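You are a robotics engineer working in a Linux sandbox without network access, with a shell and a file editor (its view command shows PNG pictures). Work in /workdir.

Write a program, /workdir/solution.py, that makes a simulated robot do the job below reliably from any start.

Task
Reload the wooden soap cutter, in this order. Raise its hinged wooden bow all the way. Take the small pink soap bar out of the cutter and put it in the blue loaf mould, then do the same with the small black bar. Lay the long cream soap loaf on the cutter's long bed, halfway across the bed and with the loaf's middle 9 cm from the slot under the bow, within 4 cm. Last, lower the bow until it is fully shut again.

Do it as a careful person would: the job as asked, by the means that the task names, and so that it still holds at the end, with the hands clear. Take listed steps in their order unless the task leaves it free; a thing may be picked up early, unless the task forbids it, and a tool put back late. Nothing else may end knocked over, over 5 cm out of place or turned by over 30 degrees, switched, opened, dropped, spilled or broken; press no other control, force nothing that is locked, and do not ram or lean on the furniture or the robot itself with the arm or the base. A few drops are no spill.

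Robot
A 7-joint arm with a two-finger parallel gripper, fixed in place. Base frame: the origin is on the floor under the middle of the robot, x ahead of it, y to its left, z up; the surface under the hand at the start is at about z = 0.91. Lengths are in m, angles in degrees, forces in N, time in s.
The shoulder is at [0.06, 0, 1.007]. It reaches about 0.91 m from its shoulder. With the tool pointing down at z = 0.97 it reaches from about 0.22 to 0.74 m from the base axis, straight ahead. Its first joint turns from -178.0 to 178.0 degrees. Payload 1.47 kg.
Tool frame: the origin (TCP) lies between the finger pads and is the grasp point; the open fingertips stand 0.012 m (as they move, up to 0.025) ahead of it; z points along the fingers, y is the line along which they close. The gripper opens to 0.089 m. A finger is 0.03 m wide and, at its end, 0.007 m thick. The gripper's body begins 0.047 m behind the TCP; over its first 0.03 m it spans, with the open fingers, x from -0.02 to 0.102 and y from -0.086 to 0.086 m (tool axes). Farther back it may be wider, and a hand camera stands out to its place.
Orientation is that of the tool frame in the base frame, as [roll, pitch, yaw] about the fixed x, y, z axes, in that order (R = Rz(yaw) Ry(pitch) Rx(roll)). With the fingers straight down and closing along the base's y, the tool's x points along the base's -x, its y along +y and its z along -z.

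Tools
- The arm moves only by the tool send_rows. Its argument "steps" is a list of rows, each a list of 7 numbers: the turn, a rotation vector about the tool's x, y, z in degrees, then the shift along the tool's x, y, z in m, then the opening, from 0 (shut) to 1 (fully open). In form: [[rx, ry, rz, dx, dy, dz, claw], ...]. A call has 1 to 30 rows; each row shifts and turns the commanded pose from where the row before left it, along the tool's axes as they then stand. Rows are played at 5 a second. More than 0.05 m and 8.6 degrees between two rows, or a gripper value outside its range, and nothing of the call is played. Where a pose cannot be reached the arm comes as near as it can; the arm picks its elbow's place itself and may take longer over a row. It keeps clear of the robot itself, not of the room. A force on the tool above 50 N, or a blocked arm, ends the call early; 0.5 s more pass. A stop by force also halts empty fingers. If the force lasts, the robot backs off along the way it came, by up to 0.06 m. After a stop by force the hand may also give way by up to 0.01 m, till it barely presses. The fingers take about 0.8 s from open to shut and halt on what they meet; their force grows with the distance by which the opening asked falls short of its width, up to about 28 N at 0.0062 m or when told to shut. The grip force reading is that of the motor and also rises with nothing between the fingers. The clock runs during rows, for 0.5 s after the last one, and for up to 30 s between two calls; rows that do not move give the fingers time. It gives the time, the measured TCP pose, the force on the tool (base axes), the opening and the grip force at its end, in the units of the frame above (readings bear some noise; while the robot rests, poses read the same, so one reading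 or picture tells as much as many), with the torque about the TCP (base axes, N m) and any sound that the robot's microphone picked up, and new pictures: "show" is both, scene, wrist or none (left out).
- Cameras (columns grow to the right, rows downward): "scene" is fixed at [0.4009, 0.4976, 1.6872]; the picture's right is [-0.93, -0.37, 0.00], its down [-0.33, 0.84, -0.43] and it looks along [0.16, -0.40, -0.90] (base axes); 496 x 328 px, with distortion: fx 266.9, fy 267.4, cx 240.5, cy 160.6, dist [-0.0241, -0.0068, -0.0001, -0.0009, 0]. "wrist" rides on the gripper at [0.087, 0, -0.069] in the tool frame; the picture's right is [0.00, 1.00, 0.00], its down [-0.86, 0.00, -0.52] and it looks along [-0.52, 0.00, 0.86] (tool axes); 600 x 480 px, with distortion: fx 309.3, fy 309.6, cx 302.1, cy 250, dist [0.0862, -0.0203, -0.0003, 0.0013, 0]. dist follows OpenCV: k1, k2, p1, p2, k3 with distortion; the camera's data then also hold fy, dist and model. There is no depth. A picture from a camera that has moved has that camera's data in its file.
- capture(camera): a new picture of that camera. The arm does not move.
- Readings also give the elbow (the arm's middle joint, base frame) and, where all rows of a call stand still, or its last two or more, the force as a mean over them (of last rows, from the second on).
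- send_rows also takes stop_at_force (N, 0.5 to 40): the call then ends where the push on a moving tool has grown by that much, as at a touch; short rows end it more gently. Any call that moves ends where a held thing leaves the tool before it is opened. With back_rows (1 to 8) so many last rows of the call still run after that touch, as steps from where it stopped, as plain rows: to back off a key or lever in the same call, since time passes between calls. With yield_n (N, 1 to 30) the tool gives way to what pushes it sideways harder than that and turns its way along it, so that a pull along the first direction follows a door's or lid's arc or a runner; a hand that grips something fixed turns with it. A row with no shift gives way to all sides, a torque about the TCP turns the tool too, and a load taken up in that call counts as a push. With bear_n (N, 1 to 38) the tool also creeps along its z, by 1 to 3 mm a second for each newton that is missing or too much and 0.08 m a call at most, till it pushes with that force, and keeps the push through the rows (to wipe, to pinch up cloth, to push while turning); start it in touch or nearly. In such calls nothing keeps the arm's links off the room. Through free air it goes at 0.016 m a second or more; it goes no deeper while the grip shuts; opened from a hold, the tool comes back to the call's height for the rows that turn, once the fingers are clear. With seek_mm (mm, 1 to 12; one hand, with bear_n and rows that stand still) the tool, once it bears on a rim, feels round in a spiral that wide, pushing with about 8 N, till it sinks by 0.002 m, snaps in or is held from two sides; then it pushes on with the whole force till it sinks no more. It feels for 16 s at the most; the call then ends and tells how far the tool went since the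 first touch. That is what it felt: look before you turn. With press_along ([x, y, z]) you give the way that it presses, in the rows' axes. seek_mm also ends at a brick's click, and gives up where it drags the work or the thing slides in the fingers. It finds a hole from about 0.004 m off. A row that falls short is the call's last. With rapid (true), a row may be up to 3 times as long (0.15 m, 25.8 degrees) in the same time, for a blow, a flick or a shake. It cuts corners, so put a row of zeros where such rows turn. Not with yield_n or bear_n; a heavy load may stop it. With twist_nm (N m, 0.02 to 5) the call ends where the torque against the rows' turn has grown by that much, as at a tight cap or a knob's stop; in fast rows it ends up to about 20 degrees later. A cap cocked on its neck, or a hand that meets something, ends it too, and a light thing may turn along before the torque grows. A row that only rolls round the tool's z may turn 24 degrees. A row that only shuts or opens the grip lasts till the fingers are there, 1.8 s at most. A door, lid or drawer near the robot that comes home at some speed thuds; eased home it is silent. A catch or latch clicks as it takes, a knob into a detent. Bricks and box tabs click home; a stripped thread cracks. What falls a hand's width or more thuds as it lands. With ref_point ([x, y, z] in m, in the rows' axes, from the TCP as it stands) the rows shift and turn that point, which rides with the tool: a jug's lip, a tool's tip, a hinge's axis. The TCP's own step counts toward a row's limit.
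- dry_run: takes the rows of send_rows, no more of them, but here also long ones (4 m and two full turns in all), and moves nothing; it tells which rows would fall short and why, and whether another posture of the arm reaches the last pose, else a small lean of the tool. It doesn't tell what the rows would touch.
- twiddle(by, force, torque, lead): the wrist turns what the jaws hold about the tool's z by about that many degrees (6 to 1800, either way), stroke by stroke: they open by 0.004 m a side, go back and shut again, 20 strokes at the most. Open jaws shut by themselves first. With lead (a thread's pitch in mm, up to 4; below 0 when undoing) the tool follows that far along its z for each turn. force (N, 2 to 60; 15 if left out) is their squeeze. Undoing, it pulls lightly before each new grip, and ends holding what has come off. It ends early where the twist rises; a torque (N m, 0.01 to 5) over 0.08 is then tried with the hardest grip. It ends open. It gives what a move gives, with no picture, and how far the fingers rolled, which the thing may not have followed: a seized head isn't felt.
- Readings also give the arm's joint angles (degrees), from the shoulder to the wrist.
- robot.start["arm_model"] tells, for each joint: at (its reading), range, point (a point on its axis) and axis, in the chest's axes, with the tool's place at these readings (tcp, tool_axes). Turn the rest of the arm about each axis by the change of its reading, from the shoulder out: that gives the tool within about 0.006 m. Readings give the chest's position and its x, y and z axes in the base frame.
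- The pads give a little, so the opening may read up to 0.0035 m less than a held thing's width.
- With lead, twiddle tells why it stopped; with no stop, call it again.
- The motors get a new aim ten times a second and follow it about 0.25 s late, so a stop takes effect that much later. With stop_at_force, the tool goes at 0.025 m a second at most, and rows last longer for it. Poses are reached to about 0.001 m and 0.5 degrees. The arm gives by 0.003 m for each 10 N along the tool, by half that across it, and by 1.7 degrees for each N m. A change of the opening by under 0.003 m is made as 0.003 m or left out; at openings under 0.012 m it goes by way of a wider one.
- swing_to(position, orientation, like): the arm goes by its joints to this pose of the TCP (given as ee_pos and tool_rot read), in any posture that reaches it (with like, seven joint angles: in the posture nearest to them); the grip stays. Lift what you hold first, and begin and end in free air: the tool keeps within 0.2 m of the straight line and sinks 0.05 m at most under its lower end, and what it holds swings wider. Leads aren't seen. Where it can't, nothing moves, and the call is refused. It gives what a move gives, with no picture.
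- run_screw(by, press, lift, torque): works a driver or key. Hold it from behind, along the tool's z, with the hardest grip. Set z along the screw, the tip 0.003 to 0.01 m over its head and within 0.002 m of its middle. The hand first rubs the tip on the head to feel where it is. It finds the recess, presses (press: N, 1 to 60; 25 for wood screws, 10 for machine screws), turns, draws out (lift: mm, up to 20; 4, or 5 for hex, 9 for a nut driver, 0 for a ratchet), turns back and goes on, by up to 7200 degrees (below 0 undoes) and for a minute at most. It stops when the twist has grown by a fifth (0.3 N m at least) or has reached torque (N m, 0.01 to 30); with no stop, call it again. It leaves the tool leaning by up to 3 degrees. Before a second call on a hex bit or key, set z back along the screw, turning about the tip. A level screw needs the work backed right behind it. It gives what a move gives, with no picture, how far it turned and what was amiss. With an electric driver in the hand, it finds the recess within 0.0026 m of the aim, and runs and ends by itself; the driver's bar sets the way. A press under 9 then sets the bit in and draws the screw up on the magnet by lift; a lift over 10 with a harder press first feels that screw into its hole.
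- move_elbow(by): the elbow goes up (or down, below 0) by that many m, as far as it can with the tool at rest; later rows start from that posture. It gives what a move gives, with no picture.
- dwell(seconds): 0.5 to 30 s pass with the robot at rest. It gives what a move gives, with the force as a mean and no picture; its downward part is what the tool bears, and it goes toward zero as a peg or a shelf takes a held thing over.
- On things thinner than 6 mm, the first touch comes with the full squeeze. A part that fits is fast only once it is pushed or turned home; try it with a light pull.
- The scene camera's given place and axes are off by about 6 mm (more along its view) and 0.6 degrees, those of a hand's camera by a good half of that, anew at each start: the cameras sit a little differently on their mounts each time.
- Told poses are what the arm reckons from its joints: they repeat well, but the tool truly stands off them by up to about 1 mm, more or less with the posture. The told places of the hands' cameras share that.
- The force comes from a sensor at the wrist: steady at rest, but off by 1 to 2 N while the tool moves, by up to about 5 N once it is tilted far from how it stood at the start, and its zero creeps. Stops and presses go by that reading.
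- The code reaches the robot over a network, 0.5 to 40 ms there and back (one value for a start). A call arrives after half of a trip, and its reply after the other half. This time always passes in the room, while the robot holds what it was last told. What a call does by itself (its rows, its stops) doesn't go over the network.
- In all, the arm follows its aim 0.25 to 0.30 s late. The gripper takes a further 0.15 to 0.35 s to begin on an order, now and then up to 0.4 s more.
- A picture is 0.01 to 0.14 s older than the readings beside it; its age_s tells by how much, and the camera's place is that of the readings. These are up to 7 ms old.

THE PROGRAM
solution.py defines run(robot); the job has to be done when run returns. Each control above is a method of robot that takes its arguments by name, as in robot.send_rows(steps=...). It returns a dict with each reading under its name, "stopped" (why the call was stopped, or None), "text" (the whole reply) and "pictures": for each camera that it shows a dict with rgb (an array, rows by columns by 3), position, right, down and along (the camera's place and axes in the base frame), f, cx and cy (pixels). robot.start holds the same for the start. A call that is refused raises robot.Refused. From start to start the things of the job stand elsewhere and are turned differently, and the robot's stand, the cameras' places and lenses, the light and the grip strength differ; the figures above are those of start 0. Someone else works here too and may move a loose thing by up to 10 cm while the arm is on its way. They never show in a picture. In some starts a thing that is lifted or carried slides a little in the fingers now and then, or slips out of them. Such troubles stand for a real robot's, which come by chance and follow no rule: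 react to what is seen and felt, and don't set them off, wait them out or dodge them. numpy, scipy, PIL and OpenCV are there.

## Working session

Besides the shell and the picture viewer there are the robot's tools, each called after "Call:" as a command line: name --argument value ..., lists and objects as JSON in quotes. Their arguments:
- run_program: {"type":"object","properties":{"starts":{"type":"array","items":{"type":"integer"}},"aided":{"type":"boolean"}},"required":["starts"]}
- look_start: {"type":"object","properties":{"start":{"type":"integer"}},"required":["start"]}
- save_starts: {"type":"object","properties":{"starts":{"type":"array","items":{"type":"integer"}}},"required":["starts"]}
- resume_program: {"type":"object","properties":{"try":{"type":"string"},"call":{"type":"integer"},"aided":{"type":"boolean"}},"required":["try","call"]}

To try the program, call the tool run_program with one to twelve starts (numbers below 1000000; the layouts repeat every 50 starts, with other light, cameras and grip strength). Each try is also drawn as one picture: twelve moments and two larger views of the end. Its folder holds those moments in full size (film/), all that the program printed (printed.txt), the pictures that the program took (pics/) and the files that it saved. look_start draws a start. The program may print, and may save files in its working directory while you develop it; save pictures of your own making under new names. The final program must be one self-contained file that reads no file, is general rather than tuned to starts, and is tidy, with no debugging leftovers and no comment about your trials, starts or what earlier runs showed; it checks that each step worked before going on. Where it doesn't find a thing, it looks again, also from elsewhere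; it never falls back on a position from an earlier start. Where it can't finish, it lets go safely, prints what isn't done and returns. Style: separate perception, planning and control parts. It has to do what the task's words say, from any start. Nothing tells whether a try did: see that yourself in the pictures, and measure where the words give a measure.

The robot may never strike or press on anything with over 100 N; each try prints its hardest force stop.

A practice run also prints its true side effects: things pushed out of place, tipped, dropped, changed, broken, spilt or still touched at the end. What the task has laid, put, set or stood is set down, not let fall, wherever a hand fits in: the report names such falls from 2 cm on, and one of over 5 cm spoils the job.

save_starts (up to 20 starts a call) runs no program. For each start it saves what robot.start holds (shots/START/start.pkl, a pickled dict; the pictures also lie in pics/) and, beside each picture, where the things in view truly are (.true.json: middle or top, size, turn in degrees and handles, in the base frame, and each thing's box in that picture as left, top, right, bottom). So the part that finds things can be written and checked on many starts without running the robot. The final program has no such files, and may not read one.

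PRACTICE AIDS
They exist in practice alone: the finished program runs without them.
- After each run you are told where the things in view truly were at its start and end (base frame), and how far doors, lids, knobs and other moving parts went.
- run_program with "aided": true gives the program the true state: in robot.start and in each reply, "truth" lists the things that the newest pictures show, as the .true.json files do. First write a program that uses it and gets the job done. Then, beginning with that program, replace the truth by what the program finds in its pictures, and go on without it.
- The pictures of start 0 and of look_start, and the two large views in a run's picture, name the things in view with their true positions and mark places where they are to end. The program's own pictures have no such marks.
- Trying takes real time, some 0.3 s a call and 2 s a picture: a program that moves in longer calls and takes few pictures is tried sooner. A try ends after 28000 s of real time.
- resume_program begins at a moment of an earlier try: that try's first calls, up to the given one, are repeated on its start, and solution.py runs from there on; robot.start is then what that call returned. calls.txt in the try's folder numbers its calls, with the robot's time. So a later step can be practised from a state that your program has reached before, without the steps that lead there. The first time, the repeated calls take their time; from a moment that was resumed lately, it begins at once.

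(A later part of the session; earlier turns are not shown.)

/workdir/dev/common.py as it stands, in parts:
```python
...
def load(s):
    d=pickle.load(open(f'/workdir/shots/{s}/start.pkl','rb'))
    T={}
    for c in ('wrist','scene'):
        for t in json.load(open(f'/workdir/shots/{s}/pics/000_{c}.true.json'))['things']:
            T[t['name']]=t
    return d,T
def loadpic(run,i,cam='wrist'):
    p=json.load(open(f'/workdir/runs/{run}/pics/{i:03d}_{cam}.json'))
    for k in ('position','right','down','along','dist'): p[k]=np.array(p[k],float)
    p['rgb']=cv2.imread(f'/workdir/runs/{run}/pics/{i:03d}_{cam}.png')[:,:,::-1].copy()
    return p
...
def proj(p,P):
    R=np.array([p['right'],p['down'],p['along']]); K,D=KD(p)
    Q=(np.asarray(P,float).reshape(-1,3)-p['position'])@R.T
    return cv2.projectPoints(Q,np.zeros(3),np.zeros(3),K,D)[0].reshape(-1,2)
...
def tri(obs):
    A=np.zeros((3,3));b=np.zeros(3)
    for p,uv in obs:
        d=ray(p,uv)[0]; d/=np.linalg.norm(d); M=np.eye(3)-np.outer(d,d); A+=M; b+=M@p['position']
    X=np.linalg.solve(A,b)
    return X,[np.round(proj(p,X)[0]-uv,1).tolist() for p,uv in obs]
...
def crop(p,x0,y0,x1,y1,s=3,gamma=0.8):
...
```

```bash
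cd /workdir/dev; python3 -c "
from common import *
np.set_printoptions(precision=3,suppress=True,linewidth=200)
rows=[]
for s in range(40):
    d,T=load(s)
    m=T['silicone loaf mould'];l=T['oat soap loaf'];c=T['charcoal soap bar'];p=T['pink clay soap bar'];b=T['cutter bow']
    def f(t):
        v=np.array(t['centre'][:2])-[0.06,0]; az=np.degrees(np.arctan2(v[1],v[0]))
        return round(float(np.linalg.norm(v)),3),round(az),round((t.get('yaw',0)-az+90)%180-90)
    rows.append((f(m),s,f(l),f(p),f(c),f(b)[:2],d['joint angles']))
for r in sorted(rows): print(*r)
d,T=load(0);am=d['arm_model'];P=np.array(am['point']);print(np.linalg.norm(P[3]-P[1]),np.linalg.norm(P[5]-P[3]),np.array(am['tcp'])-P[5])
for s in range(40):
    d,T=load(s); print(d['chest position'],d['arm_model']['point'][0],d['pictures']['wrist']['f'],d['pictures']['wrist']['rgb'].shape,end='|') if s%5==0 else 0
"

```

```text
(0.55, 42, -75) 15 (0.367, 55, 35) (0.37, 7, -7) (0.387, 19, -19) (0.381, -2) [57.9, -21.0, 1.0, 83.0, 0.4, 118.1, -121.0]
(0.567, 97, 71) 10 (0.356, 88, 49) (0.447, 57, -12) (0.469, 66, -21) (0.454, 49) [95.5, -5.8, 2.9, 76.5, 0.2, 109.4, -81.6]
(0.58, 96, -69) 27 (0.445, 84, 16) (0.545, 51, -6) (0.559, 59, -14) (0.557, 45) [72.1, -19.6, 1.6, 83.1, 0.6, 116.5, -106.0]
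(0.584, 41, -24) 34 (0.43, 56, 31) (0.371, 7, -7) (0.389, 19, -19) (0.384, -2) [61.7, -15.4, 2.2, 71.5, 0.6, 123.8, -115.7]
(0.603, 46, 74) 23 (0.57, 62, 35) (0.483, 11, -11) (0.505, 20, -20) (0.49, 4) [45.1, -15.1, 0.1, 85.6, 0.0, 109.5, -134.7]
(0.619, 44, 56) 1 (0.531, 63, 83) (0.492, 5, -5) (0.506, 15, -15) (0.505, -1) [75.8, -35.8, -29.3, 87.2, -19.9, 123.3, -140.2]
(0.622, 46, -1) 21 (0.327, 18, -79) (0.52, 5, -5) (0.533, 14, -14) (0.533, -1) [79.8, -30.7, -33.7, 72.5, -22.3, 131.6, -145.2]
(0.627, 58, -32) 14 (0.429, 55, 35) (0.414, 14, -14) (0.439, 24, -24) (0.419, 6) [89.9, -31.1, -45.3, 79.7, -25.3, 120.7, -144.6]
(0.63, 84, 32) 9 (0.352, 63, 61) (0.557, 49, -4) (0.568, 57, -12) (0.571, 43) [73.2, -10.5, 2.1, 81.3, 0.4, 109.2, -104.6]
(0.645, 42, -19) 19 (0.456, 53, 36) (0.492, 15, -15) (0.518, 24, -24) (0.494, 8) [82.4, -28.6, -37.5, 88.1, -18.6, 114.1, -139.2]
(0.648, 38, 44) 7 (0.27, 38, 67) (0.458, 6, -6) (0.473, 16, -16) (0.471, -1) [-31.2, -12.9, -5.0, 78.6, -1.2, 114.1, 143.4]
(0.652, 37, -64) 0 (0.467, 49, 13) (0.426, 6, -6) (0.441, 16, -16) (0.439, -2) [45.4, -15.0, 0.6, 85.5, 0.2, 109.5, -133.9]
(0.659, 37, 76) 11 (0.539, 55, 41) (0.475, 6, -6) (0.49, 15, -15) (0.488, -1) [60.6, -12.8, 0.8, 83.6, 0.2, 109.3, -118.6]
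(0.661, 76, -30) 28 (0.318, 66, 0) (0.553, 49, -4) (0.564, 57, -12) (0.567, 43) [82.4, -8.9, 1.2, 79.6, 0.2, 109.3, -96.3]
(0.668, 77, -69) 16 (0.503, 87, -52) (0.423, 50, -5) (0.439, 61, -16) (0.437, 43) [92.3, -4.9, 9.8, 75.3, 0.9, 109.5, -77.6]
(0.675, 87, 51) 2 (0.482, 94, -42) (0.453, 50, -5) (0.466, 60, -15) (0.466, 43) [86.9, -12.4, 1.6, 70.4, 0.4, 122.0, -91.3]
(0.679, 82, -23) 26 (0.482, 96, 37) (0.492, 46, -1) (0.5, 56, -11) (0.508, 40) [73.1, -25.1, -27.6, 74.6, -14.2, 127.1, -140.9]
(0.686, 78, 29) 29 (0.578, 92, -83) (0.542, 46, -1) (0.549, 55, -10) (0.558, 40) [89.9, -30.7, -42.3, 86.3, -22.4, 115.5, -138.4]
(0.688, 40, -43) 17 (0.404, 53, 17) (0.448, 19, -19) (0.48, 28, -28) (0.448, 11) [-38.5, -17.5, 10.0, 87.4, 3.2, 109.8, 152.2]
(0.698, 44, -35) 4 (0.512, 57, -15) (0.506, 20, -20) (0.539, 28, -28) (0.503, 14) [57.6, -13.3, 1.1, 83.9, 0.3, 109.4, -121.2]
(0.708, 40, 33) 3 (0.523, 60, 18) (0.439, 15, -15) (0.466, 24, -24) (0.443, 7) [-36.9, -17.3, 7.7, 87.3, 2.5, 109.7, 151.3]
(0.71, 42, -76) 36 (0.492, 54, 11) (0.492, 15, -15) (0.518, 24, -24) (0.494, 8) [65.2, -14.9, 0.3, 85.4, 0.1, 109.5, -114.5]
(0.713, 36, 75) 37 (0.431, 53, 86) (0.372, 7, -6) (0.389, 19, -19) (0.385, -2) [73.7, -20.0, -28.4, 86.6, -10.0, 110.8, -136.9]
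(0.726, 83, -53) 12 (0.459, 92, 49) (0.509, 60, -15) (0.534, 68, -23) (0.512, 53) [77.7, -8.4, 7.4, 79.1, 1.1, 109.2, -94.6]
(0.729, 44, 65) 22 (0.599, 60, -7) (0.492, 15, -15) (0.518, 24, -24) (0.494, 8) [71.8, -32.5, -25.5, 89.0, -15.6, 120.1, -137.9]
(0.729, 79, -20) 8 (0.538, 92, -86) (0.468, 56, -11) (0.489, 65, -20) (0.474, 49) [71.7, -7.7, 4.8, 78.3, 0.7, 109.3, -103.4]
(0.737, 39, -21) 6 (0.537, 57, -2) (0.498, 18, -18) (0.528, 26, -26) (0.498, 11) [51.6, -20.7, 0.7, 80.9, 0.3, 119.9, -127.7]
(0.744, 32, 75) 24 (0.457, 46, 61) (0.579, 0, 0) (0.584, 8, -8) (0.597, -6) [42.3, -15.4, 0.1, 86.0, 0.1, 109.6, -137.5]
(0.751, 84, -6) 38 (0.399, 91, 34) (0.454, 63, -18) (0.485, 72, -27) (0.455, 55) [74.2, -18.0, 1.3, 79.9, 0.4, 118.1, -104.2]
(0.76, 35, -47) 30 (0.519, 55, 35) (0.542, 15, -15) (0.568, 23, -23) (0.545, 9) [37.8, -8.7, 7.5, 70.2, 1.2, 118.4, -134.2]
(0.763, 27, 64) 13 (0.537, 54, 13) (0.525, 4, -4) (0.536, 12, -12) (0.539, -2) [63.5, -16.3, 0.9, 86.6, 0.3, 109.6, -115.7]
(0.768, 85, -68) 31 (0.397, 87, 7) (0.524, 65, -20) (0.558, 73, -28) (0.522, 59) [66.8, -21.4, 0.9, 85.8, 0.4, 115.6, -112.1]
(0.774, 87, -35) 20 (0.428, 89, 0) (0.534, 68, -23) (0.57, 75, -30) (0.529, 62) [76.1, -22.1, -32.9, 86.9, -12.7, 111.5, -139.5]
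(0.794, 36, 51) 18 (0.513, 57, 83) (0.445, 13, -13) (0.469, 22, -22) (0.451, 5) [-97.5, -35.2, 44.1, 85.8, 27.2, 118.3, 134.6]
(0.796, 86, 43) 5 (0.689, 93, 16) (0.521, 64, -19) (0.553, 72, -27) (0.52, 58) [41.7, -8.9, -0.2, 70.1, 0.0, 118.9, -138.5]
(0.802, 83, -39) 32 (0.41, 89, -4) (0.513, 62, -17) (0.541, 70, -25) (0.515, 55) [101.0, -4.6, 2.9, 75.1, 0.3, 109.4, -76.1]
(0.813, 80, -47) 35 (0.419, 80, -31) (0.547, 53, -8) (0.564, 61, -16) (0.557, 47) [59.6, -5.6, 2.6, 76.2, 0.3, 109.4, -117.8]
(0.828, 84, 26) 39 (0.618, 87, -57) (0.563, 59, -14) (0.588, 67, -22) (0.567, 53) [46.1, -11.8, -5.2, 76.1, -1.4, 115.6, -139.6]
(0.86, 81, -37) 33 (0.675, 91, -65) (0.576, 65, -20) (0.608, 72, -27) (0.574, 59) [77.8, -16.1, 0.2, 86.6, 0.1, 109.6, -102.0]
(0.86, 81, 48) 25 (0.537, 89, -33) (0.502, 55, -10) (0.522, 64, -19) (0.509, 49) [103.1, -4.0, 3.6, 74.3, 0.3, 109.6, -73.3]
0.29767252140565476 0.3510839500746225 [ 0.053  0.055 -0.247]
[0.0003, -0.0001, 1.0069] [0.06, 0.0, 0.0] 309.3 (480, 600, 3)|[-0.0001, -0.0, 1.0069] [0.06, 0.0, 0.0] 309.3 (480, 600, 3)|[-0.0, 0.0001, 1.007] [0.06, 0.0, 0.0] 309.3 (480, 600, 3)|[-0.0001, 0.0001, 1.0067] [0.06, 0.0, 0.0] 309.3 (480, 600, 3)|[-0.0001, 0.0001, 1.0069] [0.06, 0.0, 0.0] 309.3 (480, 600, 3)|[0.0, 0.0001, 1.0071] [0.06, 0.0, 0.0] 309.3 (480, 600, 3)|[-0.0001, 0.0001, 1.0069] [0.06, 0.0, 0.0] 309.3 (480, 600, 3)|[0.0001, 0.0001, 1.007] [0.06, 0.0, 0.0] 309.3 (480, 600, 3)|
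```

```bash
cd /workdir/dev; python3 -c "
from common import *
ims=[crop(loadpic('004_start0',2),260,80,380,220,4),crop(loadpic('004_start0',4),160,60,280,280,4),crop(loadpic('004_start0',7),0,110,180,280,4)]
H=max(i.shape[0] for i in ims)
cv2.imwrite('../view/a.png',np.hstack([np.pad(i,((0,H-i.shape[0]),(0,0),(0,0))) for i in ims]))
"
```

```text
(no output)
```

View /workdir/view/a.png

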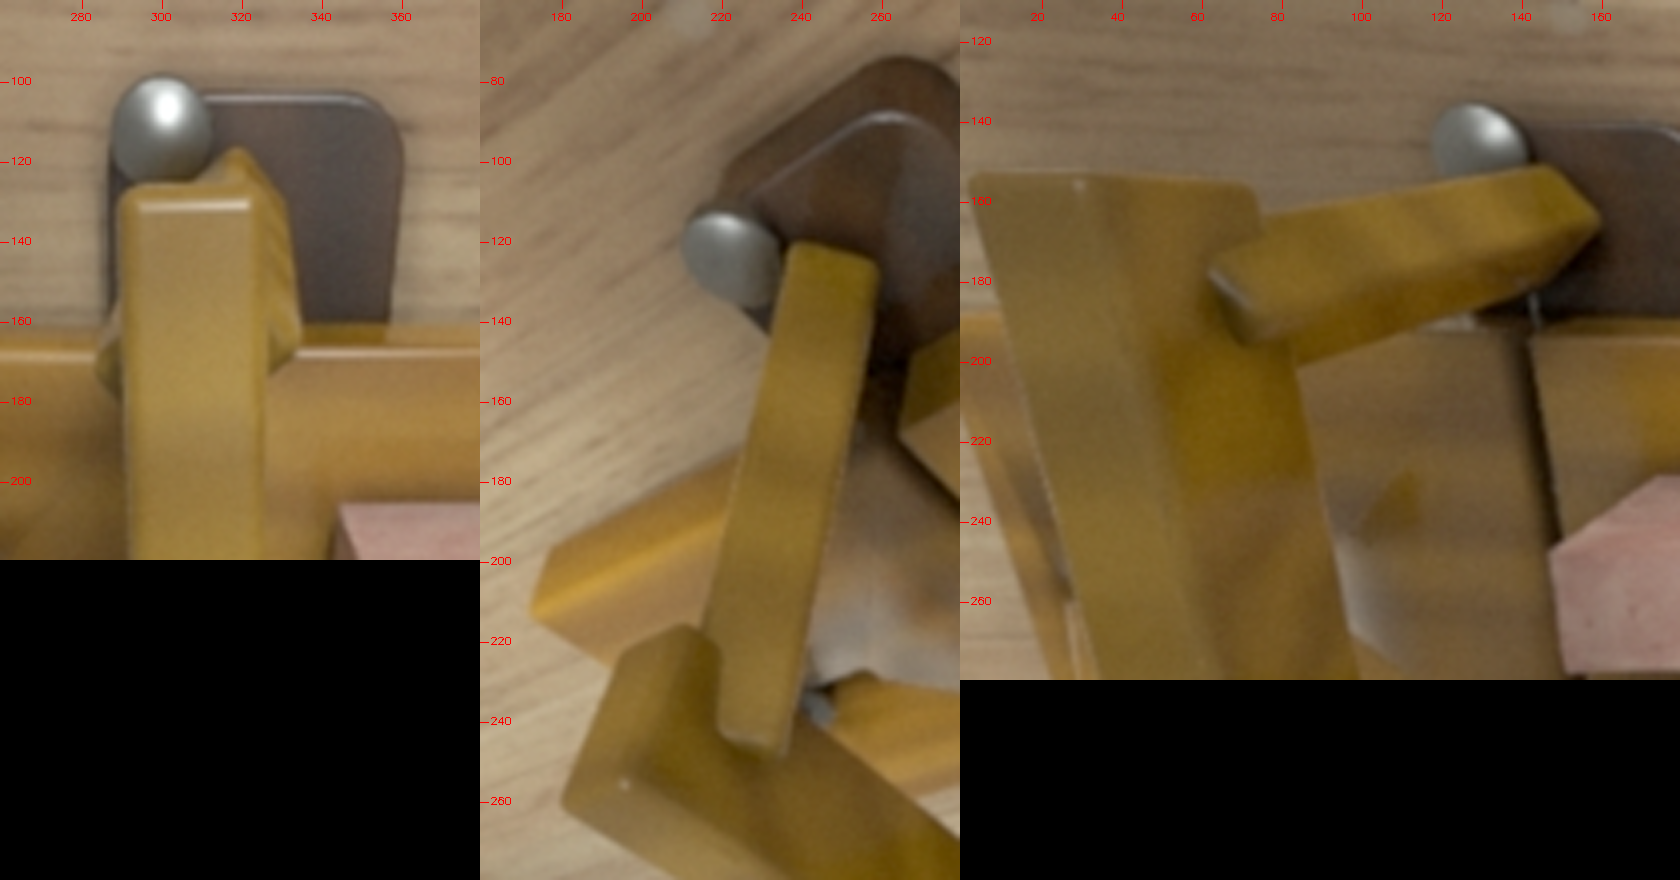

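```bash
cd /workdir/dev; python3 -c "
from common import *
np.set_printoptions(precision=4,suppress=True,linewidth=200)
P={i:loadpic('004_start0',i) for i in range(1,12)}
a=lambda X,Y:(P[2],np.array([260+X/4-.37,80+Y/4-.37]))
b=lambda X,Y:(P[4],np.array([160+(X-480)/4-.37,60+Y/4-.37]))
c=lambda X,Y:(P[7],np.array([0+(X-960)/4-.37,110+Y/4-.37]))
o=np.array([0.584,-0.011,0.95])
def T(n,*obs):
    X,e=tri(obs); print(n,X-o,e)
T('post top corner',a(299,350),b(783,755),c(1250,330))
T('post top front',b(718,735),c(1208,272))
T('post bottom front',a(237,148),b(793,241),c(1548,166))
T('post bottom corner',b(877,263),c(1600,222))
T('bar top +y',a(256,200),b(625,785),c(1082,180))
T('bar top -y',a(126,200),b(562,803),c(972,176))
T('bar bot +y',a(252,182),b(695,622),c(1254,185))
T('ball',a(163,129),b(730,258),c(1480,146))
"
cat > kin.py <<'E'
import numpy as np
from scipy.spatial.transform import Rotation as Rot
class Kin:
    def __init__(s,start):
        m=start['arm_model']; off=np.array(start['chest position'])
        s.q0=np.radians(m['at']); s.lim=np.radians(m['range']); s.pt=np.array(m['point'])+off
        s.ax=np.array(m['axis']); s.ax/=np.linalg.norm(s.ax,axis=1)[:,None]
        s.tcp=np.array(m['tcp'])+off; s.R0=Rot.from_matrix(np.array(m['tool_axes']).T).as_matrix()
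    def fk(s,q):
        R=np.eye(3);t=np.zeros(3);P=[];A=[]
        Rs=Rot.from_rotvec(s.ax*(q-s.q0)[:,None]).as_matrix()
        for i in range(7):
            P.append(R@s.pt[i]+t);A.append(R@s.ax[i])
            t=t+R@(s.pt[i]-Rs[i]@s.pt[i]);R=R@Rs[i]
        return R@s.tcp+t,R@s.R0,np.array(P),np.array(A)
    def ik(s,p,R,q,iters=60):
        q=np.array(q,float)
        for _ in range(iters):
            p1,R1,P,A=s.fk(q)
            e=np.r_[p-p1,0.3*Rot.from_matrix(R@R1.T).as_rotvec()]
            J=np.r_[np.cross(A,p1-P).T,0.3*A.T]
            Ji=J.T@np.linalg.inv(J@J.T+1e-4*np.eye(6))
            pull=np.zeros(7);pull[2]=-0.3*q[2]
            dq=Ji@e+pull-Ji@(J@pull)
            dq*=min(1,0.3/np.abs(dq).max())
            q=q+dq; q[:6]=np.clip(q[:6],s.lim[:6,0],s.lim[:6,1])
            if np.abs(dq).max()<1e-3: break
        q[6]=(q[6]+np.pi)%(2*np.pi)-np.pi
        return q,np.linalg.norm(e)
def tool(heading,tilt):
    # heading: direction (deg) of the camera side; tilt: camera side raised
    return Rot.from_euler('z',heading,degrees=True).as_matrix()@Rot.from_euler('y',-tilt,degrees=True).as_matrix()@np.diag([1.,-1,-1])
E
python3 -c "
from common import *
from kin import *
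np.set_printoptions(precision=3,suppress=True,linewidth=200)
d,T=load(0);k=Kin(d)
print(k.fk(k.q0)[:2]); print(tool(180,0)); print(tool(0,30))
for j4 in range(-3,60,5):
    q=k.q0.copy();q[3]=np.radians(j4);P=k.fk(q)[2];print(j4,np.linalg.norm(P[5]-P[1]).round(4),end='; ')
print()
for x in (0.37,0.43,0.58):
  for t in (30,45,60,75):
    q,e=k.ik(np.array([x,0,1.05]),tool(0,t),np.radians([0,0,0,80,0,80,0]));print(x,t,np.degrees(q).round(),round(e,4))
for x in (0.56,0.62,0.78):
  for t in (-30,-15,0,15,30):
    q,e=k.ik(np.array([x,0,1.13]),tool(0,t),np.radians([0,0,0,80,0,80,0]));print(x,t,np.degrees(q).round(),round(e,4))
"

```

```text
post top corner [-0.1637  0.007   0.0982] [[-1.2, 1.0], [-1.7, 1.9], [4.2, -0.8]]
post top front [-0.1711 -0.0011  0.0948] [[-1.3, 0.4], [1.7, 0.7]]
post bottom front [-0.1828  0.0034 -0.0141] [[-0.6, -1.0], [-0.6, 1.3], [1.8, 0.6]]
post bottom corner [-0.17    0.0125 -0.0165] [[-2.0, 0.7], [2.0, 0.7]]
bar top +y [-0.1853 -0.0003  0.1127] [[-1.0, -1.7], [-1.2, 1.6], [3.9, 1.6]]
bar top -y [-0.1853 -0.0156  0.1115] [[-0.9, -1.8], [-1.1, 1.3], [3.8, 1.7]]
bar bot +y [-0.1834  0.0014  0.0812] [[-0.3, 0.7], [-3.0, 1.3], [4.1, 0.8]]
ball [-0.1864 -0.0119 -0.0156] [[-0.4, -1.1], [-1.1, 1.1], [2.1, 1.0]]
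(array([0.301, 0.251, 1.244]), array([[-1.   ,  0.001,  0.   ],
       [ 0.001,  1.   ,  0.001],
       [-0.   ,  0.001, -1.   ]]))
[[-1.  0.  0.]
 [ 0.  1.  0.]
 [ 0.  0. -1.]]
[[ 0.866  0.     0.5  ]
 [ 0.    -1.     0.   ]
 [ 0.5    0.    -0.866]]
-3 0.6323; 2 0.638; 7 0.6425; 12 0.6458; 17 0.6479; 22 0.6487; 27 0.6483; 32 0.6467; 37 0.6439; 42 0.6399; 47 0.6346; 52 0.6281; 57 0.6205; 
0.37 30 [  0. -61.   0. 159.  -0.  52.   0.] 0.0001
0.37 45 [  0. -74.   0. 172.  -0.  38.   0.] 0.0
0.37 60 [  0. -89.  -0. 181.  -0.  24.   0.] 0.0434
0.37 75 [   0. -116.   -0.  181.   -0.   29.    0.] 0.1754
0.43 30 [  0. -45.   0. 152.  -0.  43.   0.] 0.0
0.43 45 [  0. -54.   0. 165.  -0.  24.   0.] 0.0
0.43 60 [ -0. -57.   0. 177.  -0.   0.   0.] 0.0
0.43 75 [  0. -45.   0. 181.   0. -34.  -0.] 0.0417
0.58 30 [  0. -12.   0. 128.  -0.  34.   0.] 0.0002
0.58 45 [ -0. -17.   0. 142.  -0.  10.   0.] 0.0
0.58 60 [ -0. -15.   0. 151.  -0. -17.   0.] 0.0
0.58 75 [ -0.  -5.   0. 156.   0. -46.  -0.] 0.0
0.56 -30 [  0.  49.  -0.  18.   0. 143.  -0.] 0.0244
0.56 -15 [  0.  24.   0.  57.   0. 115.   0.] 0.0
0.56 0 [ 0.  6.  0. 83.  0. 91.  0.] 0.0
0.56 15 [  0.  -7.   0. 103.  -0.  70.   0.] 0.0
0.56 30 [  0. -18.   0. 120.  -0.  48.   0.] 0.0
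0.62 -30 [  0.  54.  -0.  12.   0. 142.  -0.] 0.0692
0.62 -15 [  0.  51.  -0.  13.   0. 131.  -0.] 0.0198
0.62 0 [ 0. 20.  0. 63.  0. 96.  0.] 0.0
0.62 15 [ 0.  5.  0. 89.  0. 71.  0.] 0.0
0.62 30 [  0.  -6.   0. 109.  -0.  48.   0.] 0.0001
0.78 -30 [  0.  59.  -0.  11.   0. 132.  -0.] 0.1908
0.78 -15 [  0.  57.  -0.  11.   0. 121.  -0.] 0.1396
0.78 0 [  0.  56.  -0.  11.   0. 110.  -0.] 0.0828
0.78 15 [ 0. 53. -0. 16.  0. 95. -0.] 0.0254
0.78 30 [ 0. 28.  0. 64. -0. 58.  0.] 0.0
```

```bash
cd /workdir; cat > dev/xlib.py <<'E'
import numpy as np, pickle
from scipy.spatial.transform import Rotation as Rot
np.set_printoptions(precision=4,suppress=True,linewidth=200)
def pose(r): return np.array(r['ee_pos'],float), Rot.from_euler('xyz',r['tool_rot'],degrees=True).as_matrix()
def truth(r): return {t['name']:t for t in r['truth']}
class A:
    def __init__(s,robot): s.r=robot; s.last=robot.start; s.claw=1.0; s.log=[]; s.k=Kin(robot.start)
    def path(s,poses,show='none',tag='',**kw):
        p0,R0=pose(s.last); rows=[]
        for p,R in poses:
            rows.append([*map(float,np.degrees(Rot.from_matrix(R0.T@R).as_rotvec())),*map(float,R0.T@(p-p0)),s.claw]); p0,R0=p,R
        while rows:
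            s.last=s.r.send_rows(steps=rows[:30],show=show if len(rows)<=30 else 'none',**kw); rows=rows[30:]
            if s.last['stopped']: break
        p1,R1=pose(s.last); l=s.last
        print(tag,'t',l['t'],'err',np.round(p1-p,4),np.round(np.degrees(Rot.from_matrix(R.T@R1).as_rotvec()),2),l['stopped'],'F',l['wrist_force'],'M',l['ft_torque'],'w',l['grip_width'],l['grip_force'],'q',np.round(l['joint angles']).astype(int),[(k,v) for k,v in l.items() if 'sound' in k or 'heard' in k])
        if show!='none': s.log.append(s.last)
    def go(s,p,R,step=0.04,ang=7,**kw):
        p0,R0=pose(s.last); p=np.array(p,float)
        rv=Rot.from_matrix(R0.T@R).as_rotvec()
        n=int(max(1,np.ceil(np.linalg.norm(p-p0)/step),np.ceil(np.degrees(np.linalg.norm(rv))/ang)))
        s.path([(p0+(p-p0)*i/n,R0@Rot.from_rotvec(rv*i/n).as_matrix()) for i in range(1,n+1)],**kw)
    def grip(s,w,**kw):
        s.claw=w/0.089; s.path([pose(s.last)],**kw)
    def swing(s,p,R,seed=None):
        p=np.array(p,float)
        q,e=s.k.ik(p,R,np.radians([np.degrees(np.arctan2(p[1],p[0]-.06)),0,0,80,0,80,0]) if seed is None else seed)
        s.last=s.r.swing_to(position=list(map(float,p)),orientation=list(map(float,Rot.from_matrix(R).as_euler('xyz',degrees=True))),like=list(map(float,np.degrees(q))))
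        print('swing',np.degrees(q).round(),e,s.last['joint angles'],s.last['t'],pose(s.last)[0]-p)
E
cat > dev/explore2.py <<'E'
def run(robot):
    a=A(robot); T=truth(robot.start); o=np.array(T['cutter bow']['pivot'])
    Ry=lambda t:Rot.from_euler('y',t,degrees=True).as_matrix()
    G=np.array([-0.130,-0.008,0.108])
    R=tool(0,45)
    a.swing(o+G+[-0.03,0,0.17],tool(0,30))
    a.claw=0.6
    a.go(o+G-0.07*R[:,2],R,show='both')
    a.go(o+G,R,step=0.02,show='both')
    a.grip(0,show='both',tag='shut')
    for t0 in range(0,35,5):
        a.path([(o+Ry(t)@G,Ry(t)@R) for t in (t0+2.5,t0+5)],tag=f'arc{t0+5}')
    a.grip(0.05,show='both',tag='open'); print(truth(a.last)['cutter bow'])
    a.last=robot.dwell(seconds=2); print(truth(robot.capture(camera='scene'))['cutter bow'])
    p,R=pose(a.last); a.go(p-0.08*R[:,2],R,show='both')
    print(a.last['text'])
    # gripper portraits
    S=robot.start['pictures']['scene']
    a.go([0.42,0.1,1.3],tool(0,30))
    Rv=np.c_[-S['along'],S['down'],-S['right']]; Rv[:,1]=np.cross(Rv[:,2],Rv[:,0])
    c=S['position']+0.33*S['along']-0.07*S['right']
    Rv=Rot.from_matrix(Rv).as_matrix()
    a.swing(c,Rv)
    for w in (0.089,0.055,0.025): a.grip(w,show='both')
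    a.go(c,Rv@Rot.from_euler('z',90,degrees=True).as_matrix(),show='both')
    a.go(c,Rv@Rot.from_euler('z',180,degrees=True).as_matrix(),show='both')
    for w in (0.089,0.055,0.025): a.grip(w,show='both')
    pickle.dump(a.log,open('log.pkl','wb'))
E
cat dev/kin.py dev/xlib.py dev/explore2.py > solution.py
```

```text
(no output)
```

Call:
run_program --starts '[0]' --aided true

```text
start 0: the program ran to its end; ended at 39 s after 25 calls; force stops 1, the hardest at 63 N; side effects: none; picture: runs/005_start0/film.png
truly, at the start (base frame, m): cutter bow middle [0.499, -0.015, 1.029], turned to -0.0 degrees (shut 0.0, open 68.0); pink clay soap bar middle [0.484, 0.042, 0.985], turned 180.0 degrees; silicone loaf mould middle [0.579, 0.395, 0.945], turned -27.0 degrees; charcoal soap bar middle [0.484, 0.122, 0.985], turned 180.0 degrees; oat soap loaf middle [0.364, 0.355, 0.939], turned -118.0 degrees; soap cutter bed top [0.484, 0.042, 0.956], turned -90.0 degrees; wooden soap cutter middle [0.495, 0.058, 0.968], turned -90.0 degrees
truly, at the end (base frame, m): cutter bow middle [0.561, -0.018, 1.064], turned to 35.7 degrees (shut 0.0, open 68.0); pink clay soap bar middle [0.485, 0.04, 0.985], turned 179.0 degrees; silicone loaf mould middle [0.579, 0.395, 0.945], turned -27.0 degrees; oat soap loaf middle [0.364, 0.355, 0.939], turned -118.0 degrees; lid middle [0.75, 0.32, 1.191], turned -90.0 degrees; lid middle [0.75, 0.18, 1.177], turned -90.0 degrees; olive oil bottle middle [0.75, 0.32, 1.054], turned -90.0 degrees
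truly, parts that move: cutter bow turns from 0 (shut) to 68 (open) degrees: -0 at the start, -0 to 35.7 on the way, 35.7 at the end; wing nut turns from 0 (shut) to 360 (open) degrees: 0 at the start, 0 to 0 on the way, 0 at the end; dial turns from 0 (shut) to 355 (open) degrees: 0 at the start, 0 to 0 on the way, 0 at the end; left wall cabinet door turns from 0 (shut) to 108 (open) degrees: -0 at the start, -0 to -0 on the way, -0 at the end
03, 0.0] w 0.0497 0.1 q [ -4  -7   1 104   1  74  -3] []
{'name': 'cutter bow', 'centre': [0.561, -0.018, 1.064], 'handles': [[0.517, -0.024, 1.121]], 'moves': 'turns', 'axis': [0.02, 1.0, 0.0], 'pivot': [0.584, -0.015, 0.95], 'now': 35.7, 'shut_open': [0.0, 68.0]}
{'name': 'cutter bow', 'centre': [0.561, -0.018, 1.064], 'handles': [[0.517, -0.024, 1.121]], 'moves': 'turns', 'axis': [0.02, 1.0, 0.0], 'pivot': [0.584, -0.015, 0.95], 'now': 35.7, 'shut_open': [0.0, 68.0]}
 t 19.1 err [-0.0002  0.003   0.0008] [-1.35  1.    0.79] None F [0.2, -0.2, -0.6] M [0.03, 0.0, 0.01] w 0.0497 0.0 q [-4 -8  2 91  0 86 -1] []
t: 19.1
ee_pos: [0.5263, -0.0181, 1.1931]
tool_rot: [179.2, -11.0, -0.9]
wrist_force: [0.2, -0.2, -0.6]
ft_torque: [0.03, 0.0, 0.01]
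grip_width: 0.0497
grip_force: 0.0
joint angles: [-3.6, -7.6, 1.5, 90.9, -0.4, 85.6, -1.1]
elbow: [0.074, 0.001, 1.3041]
joints allow a turn about the tool's z of: [180.0, -170.0]
chest position: [0.0003, -0.0001, 1.0069]
chest axes: [[1.0, 0.0, -0.0002], [0.0, 1.0, 0.0], [0.0002, 0.0, 1.0]]
 t 20.8 err [-0.0005 -0.0003  0.0023] [0.1  0.   0.17] None F [-0.5, -0.1, 0.5] M [0.02, -0.02, 0.01] w 0.0497 0.1 q [  1 -32  12 100   0  82  12] []
swing [ 41. -10.   0.  99. -88.  20.  62.] 5.297132444255251e-07 [40.3, -9.8, -22.6, 98.2, -37.4, 17.2, 66.8] 23.2 [ 0.1247 -0.2276  0.0008]
 t 24.8 err [ 0.0061 -0.0045 -0.0114] [-1.21 -0.48 -0.56] None F [-0.8, -6.9, -11.9] M [-0.18, -0.16, 0.19] w 0.0863 0.0 q [ 40  -9 -23  99 -38  17  67] []
 t 26.1 err [-0.0053  0.0067  0.01  ] [1.02 0.05 0.02] None F [-4.0, 1.2, -3.4] M [-0.19, -0.12, 0.11] w 0.0543 0.0 q [ 41 -10 -22  98 -37  18  66] []
 t 27.4 err [ 0.0008 -0.0025  0.0014] [-0.41  0.25  0.12] None F [-0.7, -0.5, 0.6] M [-0.03, 0.05, 0.08] w 0.0244 0.1 q [ 40  -9 -22  98 -37  18  66] []
 t 29.4 err [-0.0007 -0.0007  0.0012] [0.33 0.15 0.11] None F [-0.6, -0.2, -0.2] M [-0.05, -0.03, 0.02] w 0.0244 0.0 q [ 29 -10  11  99 -87  18 153] []
 t 34.5 err [0.0002 0.0006 0.0002] [-0.17  0.16  0.11] None F [-0.6, -0.4, 0.4] M [-0.06, 0.03, 0.04] w 0.0244 0.1 q [-44 -36  70 104  43   0 145] []
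 t 36.0 err [-0.0001  0.0001 -0.0001] [0. 0. 0.] None F [-0.6, -0.4, 0.5] M [-0.08, 0.05, 0.04] w 0.0889 0.0 q [-44 -36  70 104  43   0 145] []
 t 37.4 err [0. 0. 0.] [0. 0. 0.] None F [-0.6, -0.4, 0.6] M [-0.08, 0.06, 0.05] w 0.0549 0.2 q [-44 -36  70 104  43   0 145] []
 t 38.7 err [0. 0. 0.] [0. 0. 0.] None F [-0.6, -0.4, 0.5] M [-0.08, 0.05, 0.04] w 0.0247 0.0 q [-44 -36  70 104  43   0 145] []
```

```bash
cd /workdir; head -16 runs/005_start0/printed.txt | cut -c1-220; ls runs/005_start0/pics | grep png | tr '\n' ' '
```

```text
swing [ -3. -40.  -1. 119.   2.  71.  -4.] 1.1606883995418289e-06 [-3.0, -39.8, -0.8, 119.4, 1.7, 70.6, -4.0] 3.3 [ 0.      0.0003 -0.0001]
 t 4.6 err [ 0.0001 -0.0012  0.0006] [-0.09  0.   -0.21] None F [-0.4, -0.7, 1.1] M [0.04, 0.05, 0.07] w 0.0528 0.0 q [ -3 -61  -2 158   2  38  -6] []
 t 6.0 err [ 0.0006  0.0001 -0.0008] [-0.29  0.   -0.21] None F [-0.5, -0.2, 0.4] M [0.0, -0.02, 0.03] w 0.0528 0.0 q [ -2 -47  -1 161   3  21  -6] []
shut t 7.3 err [-0.0003  0.0009  0.0006] [ 0.67  0.2  -0.56] None F [-1.6, 1.0, 1.6] M [0.05, 0.0, 0.65] w 0.0185 27.9 q [ -1 -47  -2 161   3  21  -6] []
arc5 t 8.3 err [-0.001   0.0007 -0.001 ] [ 0.36 -0.3  -0.31] None F [-2.9, 4.2, -0.5] M [-0.26, -0.02, 0.86] w 0.0185 27.8 q [ -2 -43  -1 153   3  30  -6] []
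arc10 t 9.2 err [-0.0001 -0.0002 -0.0003] [-0.01 -0.5   0.16] None F [-4.6, 4.0, 0.5] M [-0.01, 0.23, 0.84] w 0.0185 27.5 q [ -3 -38   0 146   2  38  -4] []
arc15 t 10.1 err [-0.001  -0.0004 -0.0005] [ 0.05 -0.2   0.09] None F [-5.6, 2.5, 0.0] M [0.0, 0.44, 0.72] w 0.0179 27.7 q [ -3 -32   0 138   2  44  -4] []
arc20 t 11.1 err [ 0.0002 -0.0005 -0.    ] [ 0.16 -0.3   0.09] None F [-4.3, 3.0, -0.6] M [0.1, 0.41, 0.73] w 0.0179 27.6 q [ -3 -26   0 130   2  52  -4] []
arc25 t 12.0 err [ 0.0002 -0.0008  0.0001] [ 0.13 -0.1   0.19] None F [-4.8, 2.1, -1.0] M [0.23, 0.39, 0.73] w 0.0179 27.9 q [ -3 -21   0 122   2  59  -4] []
arc30 t 12.9 err [-0.0005 -0.0012 -0.    ] [0.25 0.2  0.19] None F [-4.0, 0.1, -2.2] M [0.33, 0.42, 0.58] w 0.0179 28.0 q [ -4 -15   1 114   1  66  -3] []
arc35 t 13.9 err [ 0.0006 -0.0015  0.0004] [0.17 0.1  0.2 ] None F [-3.2, -1.8, -2.5] M [0.48, 0.4, 0.6] w 0.0179 27.7 q [ -4  -8   1 104   1  74  -3] []
open t 15.6 err [ 0.0003 -0.0001  0.0001] [ 0.22 -0.1  -0.1 ] None F [-0.1, 0.0, 0.0] M [0.0, -0.03, 0.0] w 0.0497 0.1 q [ -4  -7   1 104   1  74  -3] []
{'name': 'cutter bow', 'centre': [0.561, -0.018, 1.064], 'handles': [[0.517, -0.024, 1.121]], 'moves': 'turns', 'axis': [0.02, 1.0, 0.0], 'pivot': [0.584, -0.015, 0.95], 'now': 35.7, 'shut_open': [0.0, 68.0]}
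{'name': 'cutter bow', 'centre': [0.561, -0.018, 1.064], 'handles': [[0.517, -0.024, 1.121]], 'moves': 'turns', 'axis': [0.02, 1.0, 0.0], 'pivot': [0.584, -0.015, 0.95], 'now': 35.7, 'shut_open': [0.0, 68.0]}
 t 19.1 err [-0.0002  0.003   0.0008] [-1.35  1.    0.79] None F [0.2, -0.2, -0.6] M [0.03, 0.0, 0.01] w 0.0497 0.0 q [-4 -8  2 91  0 86 -1] []
t: 19.1
000_scene.png 000_wrist.png 002_scene.png 002_wrist.png 003_scene.png 003_wrist.png 004_scene.png 004_wrist.png 013_scene.png 013_wrist.png 015_scene.png 016_scene.png 016_wrist.png 019_scene.png 019_wrist.png 020_scene.png 020_wrist.png 021_scene.png 021_wrist.png 022_scene.png 022_wrist.png 023_scene.png 023_wrist.png 024_scene.png 024_wrist.png 025_scene.png 025_wrist.png 026_scene.png 026_wrist.png 
```

View /workdir/runs/005_start0/film.png

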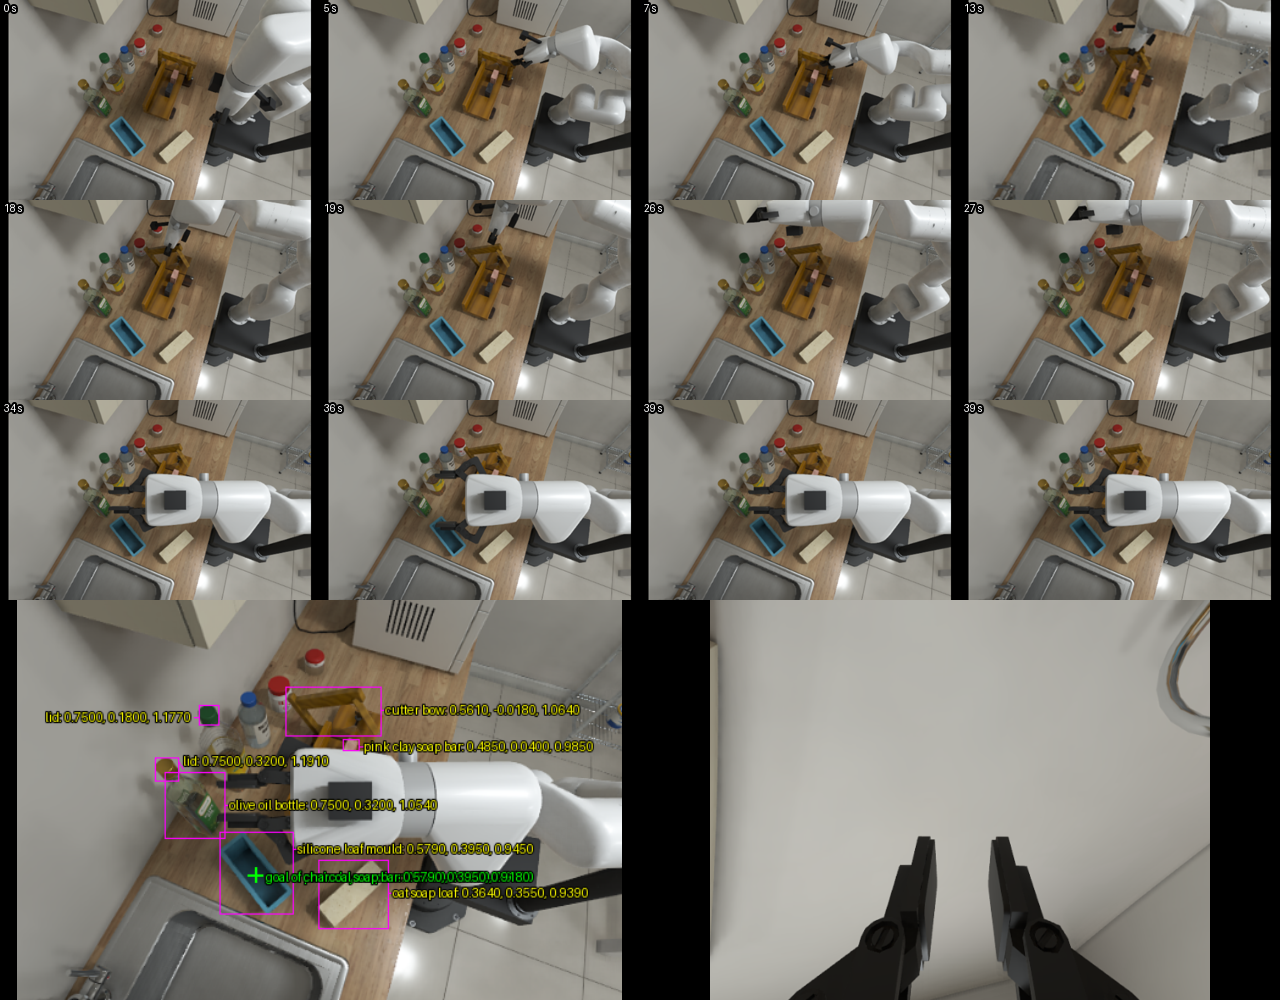

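```bash
cd /workdir/dev; python3 -c "
from common import *
import pickle
from scipy.spatial.transform import Rotation as Rot
log=pickle.load(open('../runs/005_start0/log.pkl','rb'))
print(len(log))
ims=[]
for r in (log[-5],log[-3],log[-2],log[-1]):
    p=r['pictures']['scene']; R=Rot.from_euler('xyz',r['tool_rot'],degrees=True).as_matrix(); t=np.array(r['ee_pos'])
    s=3;x0,y0=140,70
    im=crop(p,x0,y0,440,250,s)
    side=len(ims)==0
    ax=np.array([1,0,0]) if side else np.array([0,1,0])
    print(R.T@p['along'],R.T@(p['position']-t))
    for u in np.arange(-0.1,0.121,0.02):
        for z in np.arange(-0.26,0.041,0.02):
            q=(proj(p,t+R@(u*ax+[0,0,z]))[0]-[x0,y0]+.5)*s
            cv2.circle(im,tuple(q.astype(int)),3 if abs(u)<1e-6 and abs(round(z*10)-z*10)<1e-6 else 1,(0,0,255),-1)
    ims.append(im)
cv2.imwrite('../view/a.png',np.vstack([np.hstack(ims[:2]),np.hstack(ims[2:])]))
"
```

```text
13
[ 0.00188643  0.99995551 -0.00571849] [-0.00129443 -0.32943055 -0.06719559]
[ 0.99996805 -0.00190415  0.00274925] [-3.29407819e-01  3.08642826e-04 -7.12439029e-02]
[ 0.99996805 -0.00190415  0.00274925] [-3.29407819e-01  3.08642826e-04 -7.12439029e-02]
[ 0.99996805 -0.00190415  0.00274925] [-3.29407819e-01  3.08642826e-04 -7.12439029e-02]
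```

View /workdir/view/a.png

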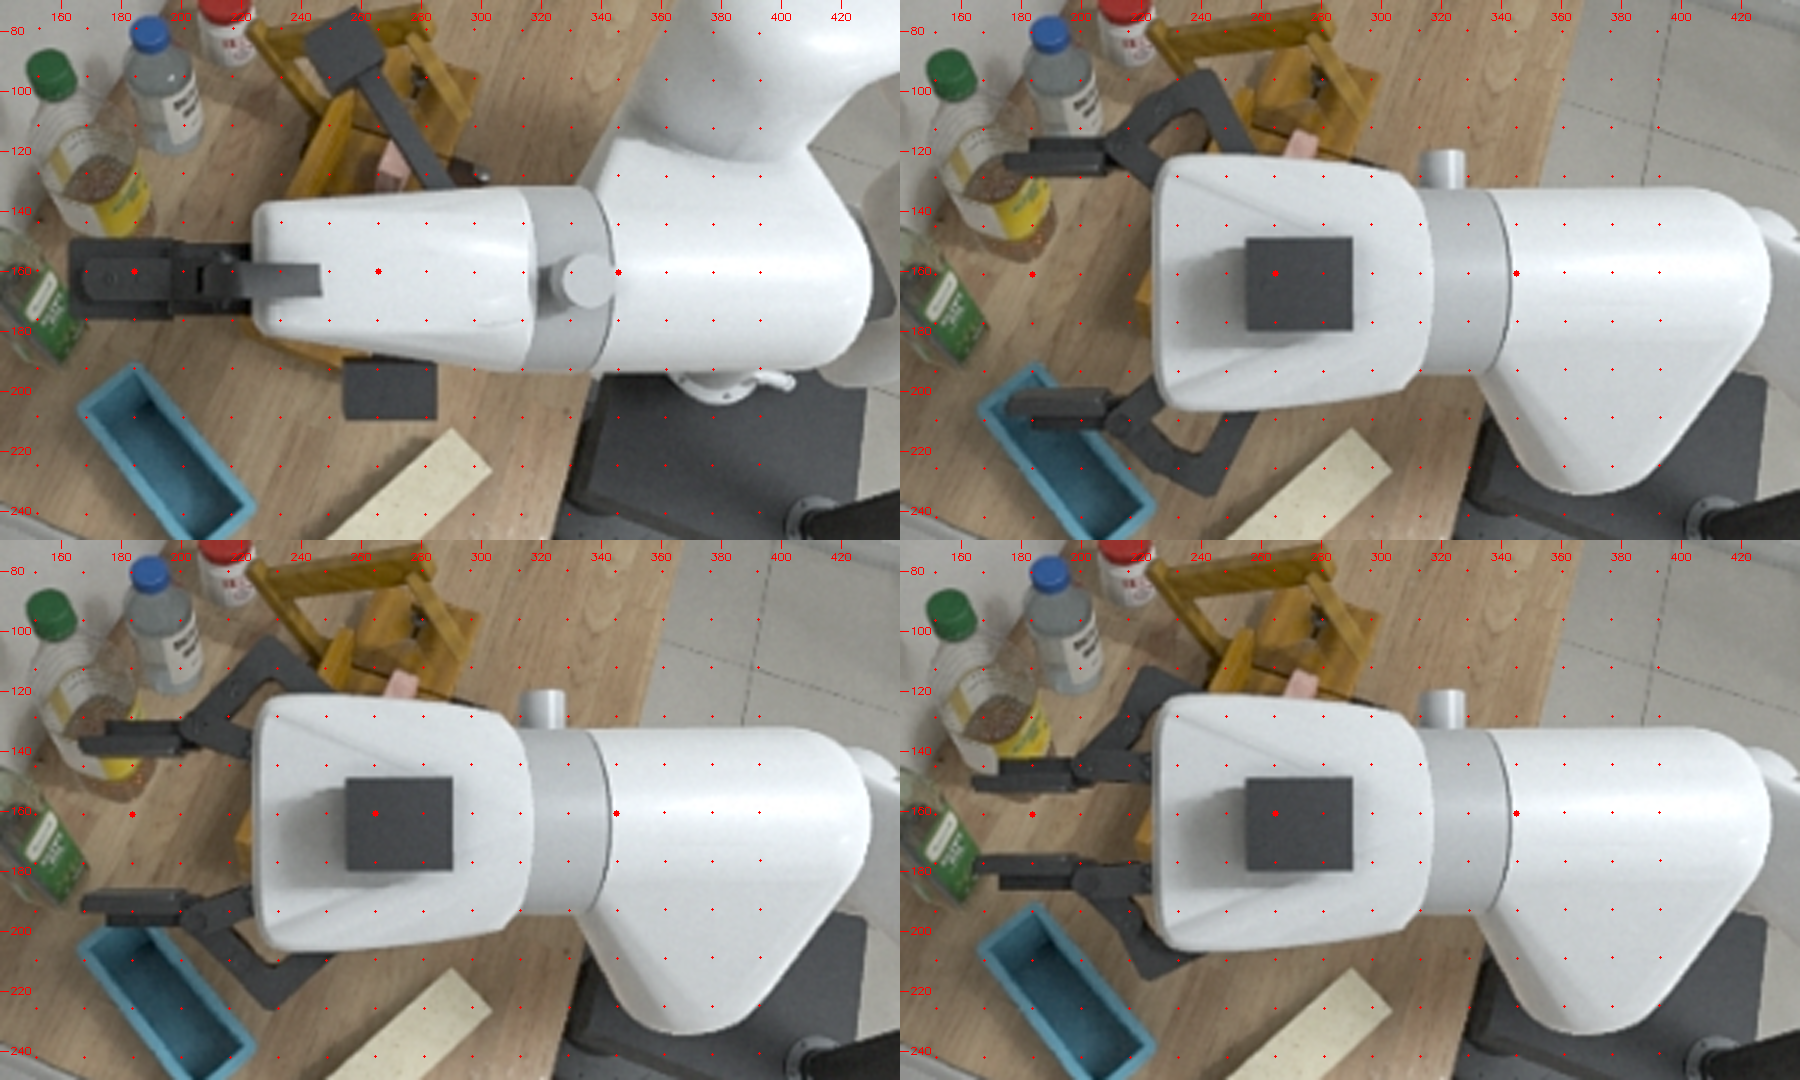

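```bash
cd /workdir/dev; python3 -c "
from common import *
d,T=load(10);p=d['pictures']['wrist'];m=T['silicone loaf mould']
s=4;x0,y0=380,0
im=crop(p,x0,y0,580,240,s)
a=np.radians(m['yaw']);R=np.array([[np.cos(a),-np.sin(a),0],[np.sin(a),np.cos(a),0],[0,0,1]]);c=np.array([*m['centre'][:2],0])
def rect(l,w,z,col):
    P=np.array([[l,w,z],[-l,w,z],[-l,-w,z],[l,-w,z]])@R.T+c
    for q in (proj(p,P)-[x0,y0]+.5)*s: cv2.circle(im,tuple(q.astype(int)),2,col,-1)
rect(.09,.036,.98,(0,0,255));rect(.082,.028,.98,(0,255,0));rect(.082,.028,.918,(0,255,255));rect(.09,.036,.91,(255,0,255))
p2=loadpic('004_start0',11)
cv2.imwrite('../view/a.png',np.hstack([im,crop(p2,340,200,540,440,4)]))
"
```

```text
(no output)
```

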